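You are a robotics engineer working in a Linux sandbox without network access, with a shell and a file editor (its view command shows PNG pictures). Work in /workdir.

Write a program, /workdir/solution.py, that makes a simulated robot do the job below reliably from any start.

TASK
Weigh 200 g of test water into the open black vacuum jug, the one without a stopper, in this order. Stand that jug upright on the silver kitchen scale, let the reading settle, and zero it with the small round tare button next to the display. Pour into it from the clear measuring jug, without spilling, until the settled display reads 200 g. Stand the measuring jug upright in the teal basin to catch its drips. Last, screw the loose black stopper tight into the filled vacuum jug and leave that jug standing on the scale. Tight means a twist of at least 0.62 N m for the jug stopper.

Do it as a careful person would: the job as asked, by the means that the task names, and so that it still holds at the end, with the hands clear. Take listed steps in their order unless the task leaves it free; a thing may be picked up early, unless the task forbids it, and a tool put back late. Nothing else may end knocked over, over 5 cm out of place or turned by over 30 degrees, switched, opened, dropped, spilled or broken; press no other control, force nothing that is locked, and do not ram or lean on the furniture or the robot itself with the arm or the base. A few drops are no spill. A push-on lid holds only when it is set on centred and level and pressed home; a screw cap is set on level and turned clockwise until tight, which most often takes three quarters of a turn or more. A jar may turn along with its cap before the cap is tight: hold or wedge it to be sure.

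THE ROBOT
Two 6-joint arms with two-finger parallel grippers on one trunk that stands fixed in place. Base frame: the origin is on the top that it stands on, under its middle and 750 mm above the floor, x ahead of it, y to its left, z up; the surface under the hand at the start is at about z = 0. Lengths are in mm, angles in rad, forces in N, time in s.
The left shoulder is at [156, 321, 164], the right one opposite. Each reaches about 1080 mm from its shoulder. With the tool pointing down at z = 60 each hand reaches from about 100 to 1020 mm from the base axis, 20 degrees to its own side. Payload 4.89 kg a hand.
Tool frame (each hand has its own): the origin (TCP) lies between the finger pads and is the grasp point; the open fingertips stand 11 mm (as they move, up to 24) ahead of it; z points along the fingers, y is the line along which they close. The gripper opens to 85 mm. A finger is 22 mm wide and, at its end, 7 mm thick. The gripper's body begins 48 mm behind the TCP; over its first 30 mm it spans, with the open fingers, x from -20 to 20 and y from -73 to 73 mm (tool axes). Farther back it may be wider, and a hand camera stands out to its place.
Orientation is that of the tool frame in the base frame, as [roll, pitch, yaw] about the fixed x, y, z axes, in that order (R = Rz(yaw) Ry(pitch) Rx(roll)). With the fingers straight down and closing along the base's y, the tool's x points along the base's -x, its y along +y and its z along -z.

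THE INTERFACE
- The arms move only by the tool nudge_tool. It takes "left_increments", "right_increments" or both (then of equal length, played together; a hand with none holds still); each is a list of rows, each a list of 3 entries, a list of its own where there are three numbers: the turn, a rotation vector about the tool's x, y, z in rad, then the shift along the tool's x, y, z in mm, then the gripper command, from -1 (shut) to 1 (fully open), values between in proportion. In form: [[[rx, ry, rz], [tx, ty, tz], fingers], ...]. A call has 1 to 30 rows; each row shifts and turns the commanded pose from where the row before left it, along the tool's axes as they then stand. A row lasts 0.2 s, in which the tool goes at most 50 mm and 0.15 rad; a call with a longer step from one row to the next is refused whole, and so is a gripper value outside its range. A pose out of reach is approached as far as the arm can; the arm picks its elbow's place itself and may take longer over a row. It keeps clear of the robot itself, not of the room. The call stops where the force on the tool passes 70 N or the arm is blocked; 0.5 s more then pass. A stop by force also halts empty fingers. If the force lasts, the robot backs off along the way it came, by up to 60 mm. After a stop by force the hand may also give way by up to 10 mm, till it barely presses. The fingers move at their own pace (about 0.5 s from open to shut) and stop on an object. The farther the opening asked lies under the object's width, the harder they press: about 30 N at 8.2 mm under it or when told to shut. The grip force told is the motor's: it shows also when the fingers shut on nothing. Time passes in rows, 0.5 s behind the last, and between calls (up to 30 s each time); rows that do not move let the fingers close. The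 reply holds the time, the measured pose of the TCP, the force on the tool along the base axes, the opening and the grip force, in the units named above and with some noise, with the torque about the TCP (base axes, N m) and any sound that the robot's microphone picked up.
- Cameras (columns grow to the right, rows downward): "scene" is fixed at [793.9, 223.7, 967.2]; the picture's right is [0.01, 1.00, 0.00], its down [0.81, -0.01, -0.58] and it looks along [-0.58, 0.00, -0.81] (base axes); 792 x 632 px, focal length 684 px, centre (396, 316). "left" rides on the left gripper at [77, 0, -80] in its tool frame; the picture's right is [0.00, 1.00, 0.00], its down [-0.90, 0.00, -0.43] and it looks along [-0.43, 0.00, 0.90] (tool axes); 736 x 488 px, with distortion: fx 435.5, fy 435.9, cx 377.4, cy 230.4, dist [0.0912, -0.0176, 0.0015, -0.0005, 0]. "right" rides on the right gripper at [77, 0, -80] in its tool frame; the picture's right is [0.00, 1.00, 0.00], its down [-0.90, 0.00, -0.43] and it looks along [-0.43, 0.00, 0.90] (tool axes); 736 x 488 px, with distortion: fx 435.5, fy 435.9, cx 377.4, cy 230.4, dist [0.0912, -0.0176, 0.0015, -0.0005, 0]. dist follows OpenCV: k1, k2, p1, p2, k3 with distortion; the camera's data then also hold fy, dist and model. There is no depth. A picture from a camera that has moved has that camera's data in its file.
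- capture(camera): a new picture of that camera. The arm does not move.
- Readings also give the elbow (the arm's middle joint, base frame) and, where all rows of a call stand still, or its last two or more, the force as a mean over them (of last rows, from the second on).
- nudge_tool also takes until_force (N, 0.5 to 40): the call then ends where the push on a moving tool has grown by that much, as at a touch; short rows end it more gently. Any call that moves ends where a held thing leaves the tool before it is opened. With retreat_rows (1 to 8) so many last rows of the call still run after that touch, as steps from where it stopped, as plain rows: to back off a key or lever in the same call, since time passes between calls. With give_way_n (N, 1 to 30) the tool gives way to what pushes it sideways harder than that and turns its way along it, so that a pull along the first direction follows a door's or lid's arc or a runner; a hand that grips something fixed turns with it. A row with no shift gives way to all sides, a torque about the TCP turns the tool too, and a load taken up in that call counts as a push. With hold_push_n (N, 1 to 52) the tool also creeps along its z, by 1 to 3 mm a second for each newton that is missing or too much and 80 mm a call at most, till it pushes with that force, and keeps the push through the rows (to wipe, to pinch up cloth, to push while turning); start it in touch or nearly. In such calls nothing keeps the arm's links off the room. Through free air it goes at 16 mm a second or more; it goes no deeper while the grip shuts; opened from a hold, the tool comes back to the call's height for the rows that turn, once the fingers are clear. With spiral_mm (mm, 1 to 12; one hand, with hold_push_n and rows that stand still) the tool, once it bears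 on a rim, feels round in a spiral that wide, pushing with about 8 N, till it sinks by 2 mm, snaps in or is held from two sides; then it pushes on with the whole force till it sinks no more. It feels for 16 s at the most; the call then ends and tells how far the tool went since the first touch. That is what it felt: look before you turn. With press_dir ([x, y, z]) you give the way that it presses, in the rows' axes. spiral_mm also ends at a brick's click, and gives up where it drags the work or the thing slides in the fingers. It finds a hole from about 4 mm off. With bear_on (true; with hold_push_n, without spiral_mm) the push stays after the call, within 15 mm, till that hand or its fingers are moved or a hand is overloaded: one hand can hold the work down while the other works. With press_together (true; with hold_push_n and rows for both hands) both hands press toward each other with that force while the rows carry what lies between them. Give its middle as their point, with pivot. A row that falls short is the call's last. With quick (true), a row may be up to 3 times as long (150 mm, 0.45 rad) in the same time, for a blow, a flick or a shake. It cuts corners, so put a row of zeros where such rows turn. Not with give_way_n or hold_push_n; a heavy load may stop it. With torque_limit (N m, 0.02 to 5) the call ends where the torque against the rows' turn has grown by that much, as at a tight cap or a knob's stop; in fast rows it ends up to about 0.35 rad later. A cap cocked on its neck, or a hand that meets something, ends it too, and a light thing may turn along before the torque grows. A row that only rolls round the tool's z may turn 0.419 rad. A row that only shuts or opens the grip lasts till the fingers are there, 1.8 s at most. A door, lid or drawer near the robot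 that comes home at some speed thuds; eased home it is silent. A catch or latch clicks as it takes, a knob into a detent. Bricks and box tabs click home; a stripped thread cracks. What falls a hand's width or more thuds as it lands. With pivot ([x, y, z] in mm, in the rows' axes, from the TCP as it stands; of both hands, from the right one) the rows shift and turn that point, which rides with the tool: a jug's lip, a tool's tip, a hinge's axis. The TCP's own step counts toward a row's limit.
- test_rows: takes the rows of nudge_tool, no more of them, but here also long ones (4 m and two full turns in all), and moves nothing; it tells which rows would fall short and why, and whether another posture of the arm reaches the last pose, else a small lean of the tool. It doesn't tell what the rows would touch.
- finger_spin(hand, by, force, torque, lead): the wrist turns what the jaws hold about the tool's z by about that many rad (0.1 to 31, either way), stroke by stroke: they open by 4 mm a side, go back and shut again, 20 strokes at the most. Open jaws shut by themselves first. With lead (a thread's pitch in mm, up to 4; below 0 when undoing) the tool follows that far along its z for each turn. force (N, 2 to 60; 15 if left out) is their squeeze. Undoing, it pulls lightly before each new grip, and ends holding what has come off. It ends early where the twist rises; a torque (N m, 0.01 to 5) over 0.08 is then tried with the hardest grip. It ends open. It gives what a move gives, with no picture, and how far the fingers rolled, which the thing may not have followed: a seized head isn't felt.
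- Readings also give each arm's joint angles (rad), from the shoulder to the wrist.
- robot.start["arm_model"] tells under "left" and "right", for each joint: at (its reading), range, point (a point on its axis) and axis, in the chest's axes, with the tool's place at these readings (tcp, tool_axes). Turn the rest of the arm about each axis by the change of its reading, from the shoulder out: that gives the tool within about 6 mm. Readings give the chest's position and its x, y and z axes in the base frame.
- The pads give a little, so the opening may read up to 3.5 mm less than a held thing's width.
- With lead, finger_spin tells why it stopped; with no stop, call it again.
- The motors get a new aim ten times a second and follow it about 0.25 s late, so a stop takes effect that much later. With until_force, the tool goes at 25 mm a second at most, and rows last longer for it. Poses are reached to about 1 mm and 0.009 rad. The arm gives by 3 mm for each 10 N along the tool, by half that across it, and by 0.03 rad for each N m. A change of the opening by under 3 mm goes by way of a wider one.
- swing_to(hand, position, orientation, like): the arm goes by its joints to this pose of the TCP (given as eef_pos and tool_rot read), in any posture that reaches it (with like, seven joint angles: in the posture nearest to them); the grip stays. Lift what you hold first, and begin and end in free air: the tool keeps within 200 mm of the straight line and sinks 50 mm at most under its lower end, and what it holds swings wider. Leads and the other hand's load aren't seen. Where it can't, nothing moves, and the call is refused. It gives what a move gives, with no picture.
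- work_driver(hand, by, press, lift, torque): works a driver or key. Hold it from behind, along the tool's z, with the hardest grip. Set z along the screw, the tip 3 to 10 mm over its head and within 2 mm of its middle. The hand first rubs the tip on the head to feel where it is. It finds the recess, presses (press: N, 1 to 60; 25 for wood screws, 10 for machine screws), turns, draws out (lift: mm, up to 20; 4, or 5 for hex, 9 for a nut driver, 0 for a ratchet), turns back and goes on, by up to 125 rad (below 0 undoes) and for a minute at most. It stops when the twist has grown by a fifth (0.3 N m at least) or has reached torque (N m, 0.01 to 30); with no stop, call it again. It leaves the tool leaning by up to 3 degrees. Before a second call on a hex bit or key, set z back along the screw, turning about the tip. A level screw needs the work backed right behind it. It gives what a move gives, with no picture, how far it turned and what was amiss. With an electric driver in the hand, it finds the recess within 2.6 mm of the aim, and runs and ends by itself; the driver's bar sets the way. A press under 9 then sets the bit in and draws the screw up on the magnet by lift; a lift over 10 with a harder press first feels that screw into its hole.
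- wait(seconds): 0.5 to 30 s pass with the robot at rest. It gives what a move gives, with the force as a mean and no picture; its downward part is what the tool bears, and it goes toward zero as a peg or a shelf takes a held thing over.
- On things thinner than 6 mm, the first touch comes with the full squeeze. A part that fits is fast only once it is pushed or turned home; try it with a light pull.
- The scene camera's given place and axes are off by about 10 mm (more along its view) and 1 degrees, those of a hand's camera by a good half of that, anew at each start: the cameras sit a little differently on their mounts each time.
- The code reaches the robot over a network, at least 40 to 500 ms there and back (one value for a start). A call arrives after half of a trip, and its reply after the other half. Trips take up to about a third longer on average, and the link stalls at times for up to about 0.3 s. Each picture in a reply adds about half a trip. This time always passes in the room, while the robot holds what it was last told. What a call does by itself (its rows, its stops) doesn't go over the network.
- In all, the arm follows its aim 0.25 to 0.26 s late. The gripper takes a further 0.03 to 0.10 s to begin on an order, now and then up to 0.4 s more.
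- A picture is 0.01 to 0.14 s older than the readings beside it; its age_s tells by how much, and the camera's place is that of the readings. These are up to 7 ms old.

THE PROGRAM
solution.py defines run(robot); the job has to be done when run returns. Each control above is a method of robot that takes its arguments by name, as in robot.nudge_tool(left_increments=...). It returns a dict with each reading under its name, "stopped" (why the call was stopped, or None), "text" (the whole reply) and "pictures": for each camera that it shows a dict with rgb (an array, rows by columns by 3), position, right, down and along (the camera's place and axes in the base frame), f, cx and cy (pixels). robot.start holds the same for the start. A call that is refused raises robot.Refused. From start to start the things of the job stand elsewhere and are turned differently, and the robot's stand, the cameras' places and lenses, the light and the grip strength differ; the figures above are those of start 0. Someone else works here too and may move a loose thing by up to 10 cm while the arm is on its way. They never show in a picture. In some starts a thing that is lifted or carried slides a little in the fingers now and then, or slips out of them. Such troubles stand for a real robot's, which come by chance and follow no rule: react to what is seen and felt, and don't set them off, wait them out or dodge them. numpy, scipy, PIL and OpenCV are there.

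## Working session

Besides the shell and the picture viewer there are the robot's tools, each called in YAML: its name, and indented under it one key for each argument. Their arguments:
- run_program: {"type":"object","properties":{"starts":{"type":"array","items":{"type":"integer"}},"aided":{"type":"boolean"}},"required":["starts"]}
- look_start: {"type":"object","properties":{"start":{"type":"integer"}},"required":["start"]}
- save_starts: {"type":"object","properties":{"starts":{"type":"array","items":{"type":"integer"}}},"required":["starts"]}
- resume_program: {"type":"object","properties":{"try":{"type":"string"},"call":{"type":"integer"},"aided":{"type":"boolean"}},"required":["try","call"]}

Start 0 reads:
time: 0.0
left_eef_pos: [376.0, 540.8, 451.5]
left_tool_rot: [-3.142, 0.0, 3.141]
left_force: [-0.3, -0.4, -0.1]
left_torque: [0.03, -0.03, 0.03]
left_width: 85.3
left_gripper_force: 0.0
left_joint angles: [-0.773, -0.38, 0.0, 1.6, 1.22, 1.571, -0.773]
left_elbow: [-49.8, 302.8, 557.6]
right_eef_pos: [474.3, 19.1, 443.3]
right_tool_rot: [3.141, 0.0, -3.142]
right_force: [-0.4, 0.2, 0.8]
right_torque: [-0.02, 0.0, 0.01]
right_width: 85.0
right_gripper_force: 0.0
right_joint angles: [0.59, 0.269, 0.0, 1.014, 1.283, 1.571, 0.59]
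right_elbow: [151.8, -350.9, 574.3]
chest position: [0.0, -0.0, 163.8]
chest axes: [[1.0, 0.0, 0.0], [0.0, 1.0, 0.0], [0.0, 0.0, 1.0]]
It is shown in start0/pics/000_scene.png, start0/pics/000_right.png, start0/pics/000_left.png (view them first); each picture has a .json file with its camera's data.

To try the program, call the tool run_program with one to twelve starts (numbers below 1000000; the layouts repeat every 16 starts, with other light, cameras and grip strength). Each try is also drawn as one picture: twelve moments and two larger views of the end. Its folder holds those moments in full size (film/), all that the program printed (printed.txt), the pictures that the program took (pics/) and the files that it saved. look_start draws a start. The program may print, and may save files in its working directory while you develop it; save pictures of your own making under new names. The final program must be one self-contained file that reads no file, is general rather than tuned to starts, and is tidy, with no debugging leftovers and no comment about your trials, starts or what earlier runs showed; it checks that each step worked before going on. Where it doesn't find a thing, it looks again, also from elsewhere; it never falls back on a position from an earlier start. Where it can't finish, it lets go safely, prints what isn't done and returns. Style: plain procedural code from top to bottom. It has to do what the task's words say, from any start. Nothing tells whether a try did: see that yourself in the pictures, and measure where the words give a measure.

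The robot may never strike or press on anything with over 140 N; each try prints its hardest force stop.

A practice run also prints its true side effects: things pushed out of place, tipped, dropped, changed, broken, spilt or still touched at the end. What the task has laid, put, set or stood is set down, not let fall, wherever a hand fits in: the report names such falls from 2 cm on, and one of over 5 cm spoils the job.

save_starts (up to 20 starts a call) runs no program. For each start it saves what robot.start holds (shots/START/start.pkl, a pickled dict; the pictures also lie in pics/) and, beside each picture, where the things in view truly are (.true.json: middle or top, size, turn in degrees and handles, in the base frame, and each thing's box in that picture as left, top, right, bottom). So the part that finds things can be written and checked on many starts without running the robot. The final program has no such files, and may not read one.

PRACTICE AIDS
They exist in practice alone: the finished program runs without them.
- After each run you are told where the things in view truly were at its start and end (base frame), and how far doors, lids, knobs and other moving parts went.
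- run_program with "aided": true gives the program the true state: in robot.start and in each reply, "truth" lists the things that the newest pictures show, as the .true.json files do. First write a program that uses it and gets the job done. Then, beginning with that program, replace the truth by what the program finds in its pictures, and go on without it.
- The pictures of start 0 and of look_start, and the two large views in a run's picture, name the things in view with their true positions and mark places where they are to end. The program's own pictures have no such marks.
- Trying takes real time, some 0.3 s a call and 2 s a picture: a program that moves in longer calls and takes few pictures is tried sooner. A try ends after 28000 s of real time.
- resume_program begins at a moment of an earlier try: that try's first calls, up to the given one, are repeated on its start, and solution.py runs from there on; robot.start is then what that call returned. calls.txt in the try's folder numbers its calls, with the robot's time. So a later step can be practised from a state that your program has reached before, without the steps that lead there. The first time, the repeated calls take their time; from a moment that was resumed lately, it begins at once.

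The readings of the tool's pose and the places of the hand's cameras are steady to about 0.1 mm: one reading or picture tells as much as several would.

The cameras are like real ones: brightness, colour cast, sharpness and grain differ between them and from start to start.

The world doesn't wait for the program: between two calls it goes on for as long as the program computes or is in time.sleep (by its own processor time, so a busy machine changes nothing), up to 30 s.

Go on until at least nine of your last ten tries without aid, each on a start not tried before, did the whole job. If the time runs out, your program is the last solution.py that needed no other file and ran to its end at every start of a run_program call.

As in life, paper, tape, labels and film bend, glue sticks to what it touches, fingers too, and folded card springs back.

```bash
cd /workdir && ls -laR . | head -50 && cat start0/pics/*.json && nproc && free -g && python3 -c "import numpy, scipy, cv2, PIL; print(numpy.__version__, scipy.__version__, cv2.__version__, PIL.__version__)"; python3 --version
```

```text
.:
total 16
drwxr-xr-x  4 agent agent 4096 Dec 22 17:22 .
drwxr-xr-x 22 root  root  4096 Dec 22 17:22 ..
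drwxr-xr-x  2 agent agent 4096 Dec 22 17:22 pics
drwxr-xr-x  3 agent agent 4096 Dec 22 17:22 start0

./pics:
total 8
drwxr-xr-x 2 agent agent 4096 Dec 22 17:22 .
drwxr-xr-x 4 agent agent 4096 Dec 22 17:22 ..

./start0:
total 12
drwxr-xr-x 3 agent agent 4096 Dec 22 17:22 .
drwxr-xr-x 4 agent agent 4096 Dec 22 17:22 ..
drwxr-xr-x 2 agent agent 4096 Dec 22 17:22 pics

./start0/pics:
total 1456
drwxr-xr-x 2 agent agent   4096 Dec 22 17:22 .
drwxr-xr-x 3 agent agent   4096 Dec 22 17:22 ..
-rw-r--r-- 1 agent agent    269 Jan  1  1970 000_left.json
-rw-r--r-- 1 agent agent 438845 Jan  1  1970 000_left.png
-rw-r--r-- 1 agent agent    270 Jan  1  1970 000_right.json
-rw-r--r-- 1 agent agent 386087 Jan  1  1970 000_right.png
-rw-r--r-- 1 agent agent    190 Jan  1  1970 000_scene.json
-rw-r--r-- 1 agent agent 636391 Jan  1  1970 000_scene.png
{"position": [297.6, 540.9, 531.5], "right": [-0.0002, 1.0, 0.0013], "down": [0.903, -0.0003, 0.4296], "along": [0.4296, 0.0012, -0.903], "f": 435.5, "cx": 377.4, "cy": 230.4, "fy": 435.9, "dist": [0.0912, -0.0176, 0.0015, -0.0005, 0], "model": "radial", "age_s": 0.03}{"position": [397.3, 18.5, 523.6], "right": [0.0001, 1.0, 0.0015], "down": [0.9028, -0.0007, 0.4299], "along": [0.4299, 0.0014, -0.9028], "f": 435.5, "cx": 377.4, "cy": 230.4, "fy": 435.9, "dist": [0.0912, -0.0176, 0.0015, -0.0005, 0], "model": "radial", "age_s": 0.022}{"position": [793.9, 223.7, 967.2], "right": [0.0069, 1.0, 0.0], "down": [0.8121, -0.0056, -0.5834], "along": [-0.5834, 0.004, -0.8122], "f": 684.4, "cx": 396.0, "cy": 316.0, "age_s": 0.109}2
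               total        used        free      shared  buff/cache   available
Mem:               3           0           3           0           0           3
Swap:              0           0           0
2.3.5 1.16.1 4.12.0 12.3.0
Python 3.13.15
```

View /workdir/start0/pics/000_scene.png

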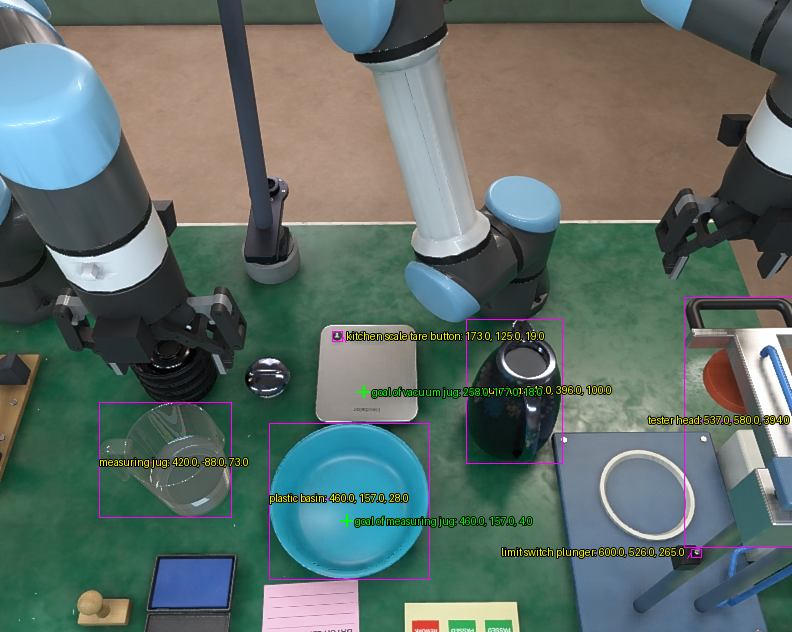

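View /workdir/start0/pics/000_right.png

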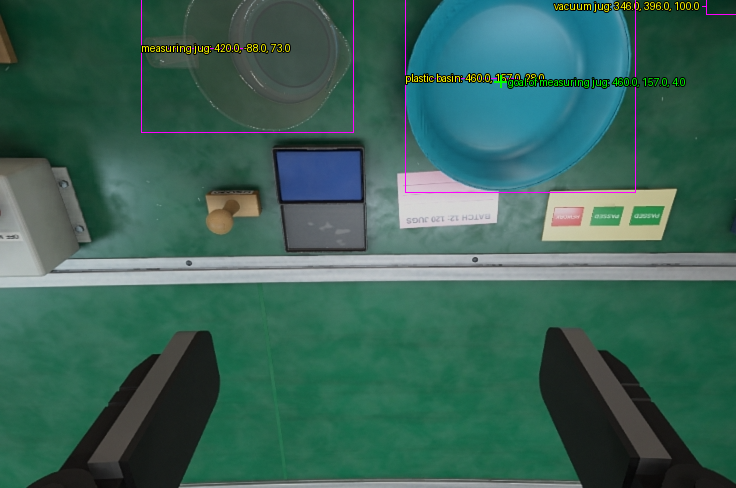

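View /workdir/start0/pics/000_left.png

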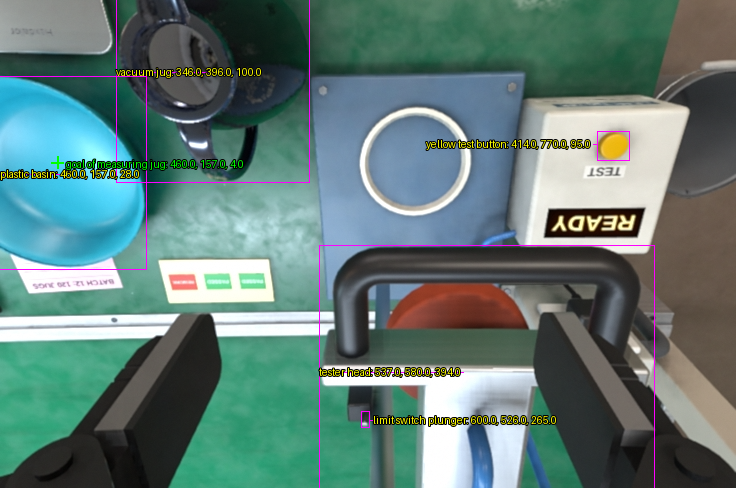

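save_starts:
  starts: [0,1,2,3,4,5,6,7,8,9,10,11,12,13,14,15]

```text
shots/0: start.pkl, pics/000_scene.true.json, pics/000_right.true.json, pics/000_left.true.json
shots/1: start.pkl, pics/000_scene.true.json, pics/000_right.true.json, pics/000_left.true.json
shots/2: start.pkl, pics/000_scene.true.json, pics/000_right.true.json, pics/000_left.true.json
shots/3: start.pkl, pics/000_scene.true.json, pics/000_right.true.json, pics/000_left.true.json
shots/4: start.pkl, pics/000_scene.true.json, pics/000_right.true.json, pics/000_left.true.json
shots/5: start.pkl, pics/000_scene.true.json, pics/000_right.true.json, pics/000_left.true.json
shots/6: start.pkl, pics/000_scene.true.json, pics/000_right.true.json, pics/000_left.true.json
shots/7: start.pkl, pics/000_scene.true.json, pics/000_right.true.json, pics/000_left.true.json
shots/8: start.pkl, pics/000_scene.true.json, pics/000_right.true.json, pics/000_left.true.json
shots/9: start.pkl, pics/000_scene.true.json, pics/000_right.true.json, pics/000_left.true.json
shots/10: start.pkl, pics/000_scene.true.json, pics/000_right.true.json, pics/000_left.true.json
shots/11: start.pkl, pics/000_scene.true.json, pics/000_right.true.json, pics/000_left.true.json
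shots/12: start.pkl, pics/000_scene.true.json, pics/000_right.true.json, pics/000_left.true.json
shots/13: start.pkl, pics/000_scene.true.json, pics/000_right.true.json, pics/000_left.true.json
shots/14: start.pkl, pics/000_scene.true.json, pics/000_right.true.json, pics/000_left.true.json
shots/15: start.pkl, pics/000_scene.true.json, pics/000_right.true.json, pics/000_left.true.json
```

```bash
cd /workdir && ls shots/0 shots/0/pics && cat shots/0/pics/*.true.json && python3 -c "
import pickle
d=pickle.load(open('shots/0/start.pkl','rb'))
for k,v in d.items():
    if k=='pictures':
        for c,p in v.items(): print(c,{a:(b if a!='rgb' else b.shape) for a,b in p.items()})
    else: print(k,':',v)
"
```

```text
shots/0:
pics
start.pkl

shots/0/pics:
000_left.json
000_left.png
000_left.true.json
000_right.json
000_right.png
000_right.true.json
000_scene.json
000_scene.png
000_scene.true.json
{"time_s": 0.0, "things": [{"name": "vacuum jug", "centre": [346.0, 396.0, 100.0], "size": [173.0, 135.0, 200.0], "yaw": -179.0, "tilt": 0, "foot_top_z": [0.0, 200.0], "handles": [[427.0, 398.0, 122.0]], "box": [116, -33, 309, 182]}, {"name": "kitchen scale pan", "top": [258.0, 177.0, 18.0], "size": [136.0, 100.0], "yaw": -90.0}, {"name": "kitchen scale tare button", "centre": [173.0, 125.0, 19.0], "handles": [[173.0, 125.0, 21.0]], "moves": "slides", "axis": [0.0, 0.0, -1.0], "now": -0.0, "shut_open": [0.0, 2.0]}, {"name": "measuring jug", "centre": [420.0, -88.0, 73.0], "size": [173.0, 120.0, 145.0], "yaw": -90.0, "tilt": 0, "foot_top_z": [0.0, 145.0], "handles": [[420.0, -168.0, 80.0]]}, {"name": "basin", "top": [460.0, 157.0, 4.0], "size": [119.0, 119.0], "yaw": -90.0}, {"name": "tester head", "centre": [537.0, 580.0, 394.0], "handles": [[380.0, 580.0, 393.0]], "moves": "slides",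 "axis": [0.0, 0.0, -1.0], "now": 0.0, "shut_open": [0.0, 107.0], "box": [319, 245, 654, 496]}, {"name": "limit switch plunger", "centre": [600.0, 526.0, 265.0], "moves": "slides", "axis": [0.0, 0.0, -1.0], "now": -0.0, "shut_open": [0.0, 8.0], "box": [361, 411, 369, 427]}, {"name": "yellow test button", "centre": [414.0, 770.0, 95.0], "handles": [[414.0, 770.0, 100.0]], "moves": "slides", "axis": [0.0, 0.0, -1.0], "now": -0.0, "shut_open": [0.0, 4.0], "box": [597, 131, 629, 160]}, {"name": "plastic basin", "centre": [460.0, 157.0, 28.0], "size": [220.0, 214.0, 56.0], "yaw": -90.0, "tilt": 0, "foot_top_z": [0.0, 56.0], "box": [-28, 76, 146, 269]}]}{"time_s": 0.0, "things": [{"name": "vacuum jug", "centre": [346.0, 396.0, 100.0], "size": [173.0, 135.0, 200.0], "yaw": -179.0, "tilt": 0, "foot_top_z": [0.0, 200.0], "handles": [[427.0, 398.0, 122.0]], "box": [706, -39, 786, 14]}, {"name": "kitchen scale pan", "top": [258.0, 177.0, 18.0], "size": [136.0, 100.0], "yaw": -90.0}, {"name": "kitchen scale tare button", "centre": [173.0, 125.0, 19.0], "handles": [[173.0, 125.0, 21.0]], "moves": "slides", "axis": [0.0, 0.0, -1.0], "now": -0.0, "shut_open": [0.0, 2.0]}, {"name": "measuring jug", "centre": [420.0, -88.0, 73.0], "size": [173.0, 120.0, 145.0], "yaw": -90.0, "tilt": 0, "foot_top_z": [0.0, 145.0], "handles": [[420.0, -168.0, 80.0]], "box": [141, -32, 353, 132]}, {"name": "basin", "top": [460.0, 157.0, 4.0], "size": [119.0, 119.0], "yaw": -90.0}, {"name": "tester head", "centre": [537.0, 580.0, 394.0], "handles": [[380.0, 580.0, 393.0]], "moves": "slides", "axis": [0.0, 0.0, -1.0], "now": 0.0, "shut_open": [0.0, 107.0]}, {"name": "limit switch plunger", "centre": [600.0, 526.0, 265.0], "moves": "slides", "axis": [0.0, 0.0, -1.0], "now": -0.0, "shut_open": [0.0, 8.0]}, {"name":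 "yellow test button", "centre": [414.0, 770.0, 95.0], "handles": [[414.0, 770.0, 100.0]], "moves": "slides", "axis": [0.0, 0.0, -1.0], "now": -0.0, "shut_open": [0.0, 4.0]}, {"name": "plastic basin", "centre": [460.0, 157.0, 28.0], "size": [220.0, 214.0, 56.0], "yaw": -90.0, "tilt": 0, "foot_top_z": [0.0, 56.0], "box": [405, -33, 635, 192]}]}{"time_s": 0.0, "things": [{"name": "vacuum jug", "centre": [346.0, 396.0, 100.0], "size": [173.0, 135.0, 200.0], "yaw": -179.0, "tilt": 0, "foot_top_z": [0.0, 200.0], "handles": [[427.0, 398.0, 122.0]], "box": [466, 319, 562, 463]}, {"name": "kitchen scale pan", "top": [258.0, 177.0, 18.0], "size": [136.0, 100.0], "yaw": -90.0}, {"name": "kitchen scale tare button", "centre": [173.0, 125.0, 19.0], "handles": [[173.0, 125.0, 21.0]], "moves": "slides", "axis": [0.0, 0.0, -1.0], "now": -0.0, "shut_open": [0.0, 2.0], "box": [332, 331, 342, 341]}, {"name": "measuring jug", "centre": [420.0, -88.0, 73.0], "size": [173.0, 120.0, 145.0], "yaw": -90.0, "tilt": 0, "foot_top_z": [0.0, 145.0], "handles": [[420.0, -168.0, 80.0]], "box": [99, 402, 231, 517]}, {"name": "basin", "top": [460.0, 157.0, 4.0], "size": [119.0, 119.0], "yaw": -90.0}, {"name": "tester head", "centre": [537.0, 580.0, 394.0], "handles": [[380.0, 580.0, 393.0]], "moves": "slides", "axis": [0.0, 0.0, -1.0], "now": 0.0, "shut_open": [0.0, 107.0], "box": [684, 297, 792, 547]}, {"name": "limit switch plunger", "centre": [600.0, 526.0, 265.0], "moves": "slides", "axis": [0.0, 0.0, -1.0], "now": -0.0, "shut_open": [0.0, 8.0], "box": [691, 549, 701, 557]}, {"name": "yellow test button", "centre": [414.0, 770.0, 95.0], "handles": [[414.0, 770.0, 100.0]], "moves": "slides", "axis": [0.0, 0.0, -1.0], "now": -0.0, "shut_open": [0.0, 4.0]}, {"name": "plastic basin", "centre": [460.0, 157.0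, 28.0], "size": [220.0, 214.0, 56.0], "yaw": -90.0, "tilt": 0, "foot_top_z": [0.0, 56.0], "box": [269, 423, 429, 579]}]}stopped : None
text : time: 0.0
left_eef_pos: [376.0, 540.8, 451.5]
left_tool_rot: [-3.142, 0.0, 3.141]
left_force: [-0.3, -0.4, -0.1]
left_torque: [0.03, -0.03, 0.03]
left_width: 85.3
left_gripper_force: 0.0
left_joint angles: [-0.773, -0.38, 0.0, 1.6, 1.22, 1.571, -0.773]
left_elbow: [-49.8, 302.8, 557.6]
right_eef_pos: [474.3, 19.1, 443.3]
right_tool_rot: [3.141, 0.0, -3.142]
right_force: [-0.4, 0.2, 0.8]
right_torque: [-0.02, 0.0, 0.01]
right_width: 85.0
right_gripper_force: 0.0
right_joint angles: [0.59, 0.269, 0.0, 1.014, 1.283, 1.571, 0.59]
right_elbow: [151.8, -350.9, 574.3]
chest position: [0.0, -0.0, 163.8]
chest axes: [[1.0, 0.0, 0.0], [0.0, 1.0, 0.0], [0.0, 0.0, 1.0]]
time : 0.0
left_eef_pos : [376.0, 540.8, 451.5]
left_tool_rot : [-3.142, 0.0, 3.141]
left_force : [-0.3, -0.4, -0.1]
left_torque : [0.03, -0.03, 0.03]
left_width : 85.3
left_gripper_force : 0.0
left_joint angles : [-0.773, -0.38, 0.0, 1.6, 1.22, 1.571, -0.773]
left_elbow : [-49.8, 302.8, 557.6]
right_eef_pos : [474.3, 19.1, 443.3]
right_tool_rot : [3.141, 0.0, -3.142]
right_force : [-0.4, 0.2, 0.8]
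right_torque : [-0.02, 0.0, 0.01]
right_width : 85.0
right_gripper_force : 0.0
right_joint angles : [0.59, 0.269, 0.0, 1.014, 1.283, 1.571, 0.59]
right_elbow : [151.8, -350.9, 574.3]
chest position : [0.0, -0.0, 163.8]
chest axes : [[1.0, 0.0, 0.0], [0.0, 1.0, 0.0], [0.0, 0.0, 1.0]]
scene {'position': array([793.9, 223.7, 967.2]), 'right': array([0.0069, 1.    , 0.    ]), 'down': array([ 0.8121, -0.0056, -0.5834]), 'along': array([-0.5834,  0.004 , -0.8122]), 'f': 684.4, 'cx': 396.0, 'cy': 316.0, 'age_s': 0.109, 'rgb': (632, 792, 3)}
right {'position': array([397.3,  18.5, 523.6]), 'right': array([1.0e-04, 1.0e+00, 1.5e-03]), 'down': array([ 9.028e-01, -7.000e-04,  4.299e-01]), 'along': array([ 0.4299,  0.0014, -0.9028]), 'f': 435.5, 'cx': 377.4, 'cy': 230.4, 'fy': 435.9, 'dist': array([ 0.0912, -0.0176,  0.0015, -0.0005,  0.    ]), 'model': 'radial', 'age_s': 0.022, 'rgb': (488, 736, 3)}
left {'position': array([297.6, 540.9, 531.5]), 'right': array([-2.0e-04,  1.0e+00,  1.3e-03]), 'down': array([ 9.030e-01, -3.000e-04,  4.296e-01]), 'along': array([ 0.4296,  0.0012, -0.903 ]), 'f': 435.5, 'cx': 377.4, 'cy': 230.4, 'fy': 435.9, 'dist': array([ 0.0912, -0.0176,  0.0015, -0.0005,  0.    ]), 'model': 'radial', 'age_s': 0.03, 'rgb': (488, 736, 3)}
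arm_model : {'left': {'at': [-0.77353, -0.38031, 0.0, 1.60029, 1.21999, 1.5708, -0.77353], 'range': [[-2.96706, 2.96706], [-1.65806, 1.95477], [0.0, 0.0], [0.03491, 2.86234], [-1.15192, 4.76475], [-2.96706, 2.96706], [-3.05433, 3.05433]], 'point': [[60.0, 420.0, 0.0], [156.4, 321.3, 0.0], [156.4, 321.3, 0.0], [-48.0, 304.8, 394.7], [215.4, 562.0, 529.4], [304.1, 471.1, 529.4], [375.7, 541.0, 429.4]], 'axis': [[0.0, 0.0, -1.0], [-0.6987, 0.7154, 0.0], [0.0, 0.0, 0.0], [-0.6987, 0.7154, 0.0], [0.6987, -0.7154, 0.0], [0.7154, 0.6987, -0.0001], [0.0, 0.0001, 1.0]], 'slides': [False, False, False, False, False, False, False], 'tcp': [375.7, 540.9, 287.3], 'tool_axes': [[-1.0, 0.0, 0.0], [0.0, 1.0, -0.0001], [0.0, -0.0001, -1.0]]}, 'right': {'at': [0.59062, 0.26861, 0.0, 1.01369, 1.28247, 1.5708, 0.59062], 'range': [[-2.96706, 2.96706], [-1.65806, 1.95477], [0.0, 0.0], [0.03491, 2.86234], [-1.15192, 4.76475], [-2.96706, 2.96706], [-3.05433, 3.05433]], 'point': [[60.0, -420.0, 0.0], [-16.9, -305.4, 0.0], [-16.9, -305.4, 0.0], [149.8, -351.4, 409.8], [461.9, -142.1, 521.3], [391.2, -36.6, 521.3], [474.3, 19.1, 421.3]], 'axis': [[0.0, 0.0, 1.0], [-0.5569, 0.8306, 0.0], [0.0, 0.0, 0.0], [-0.5569, 0.8306, 0.0], [0.5569, -0.8306, 0.0], [-0.8306, -0.5569, -0.0002], [0.0001, 0.0001, -1.0]], 'slides': [False, False, False, False, False, False, False], 'tcp': [474.3, 19.1, 279.3], 'tool_axes': [[-1.0, 0.0, -0.0001], [0.0, 1.0, 0.0001], [0.0001, 0.0001, -1.0]]}}
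```

```bash
cd /workdir && mkdir -p dev && python3 -c "
from PIL import Image
for g in range(4):
    W=Image.new('RGB',(792*2,632*2))
    for i in range(4):
        W.paste(Image.open(f'shots/{g*4+i}/pics/000_scene.png'),((i%2)*792,(i//2)*632))
    W.save(f'dev/scenes{g}.png')
"
```

```text
(no output)
```

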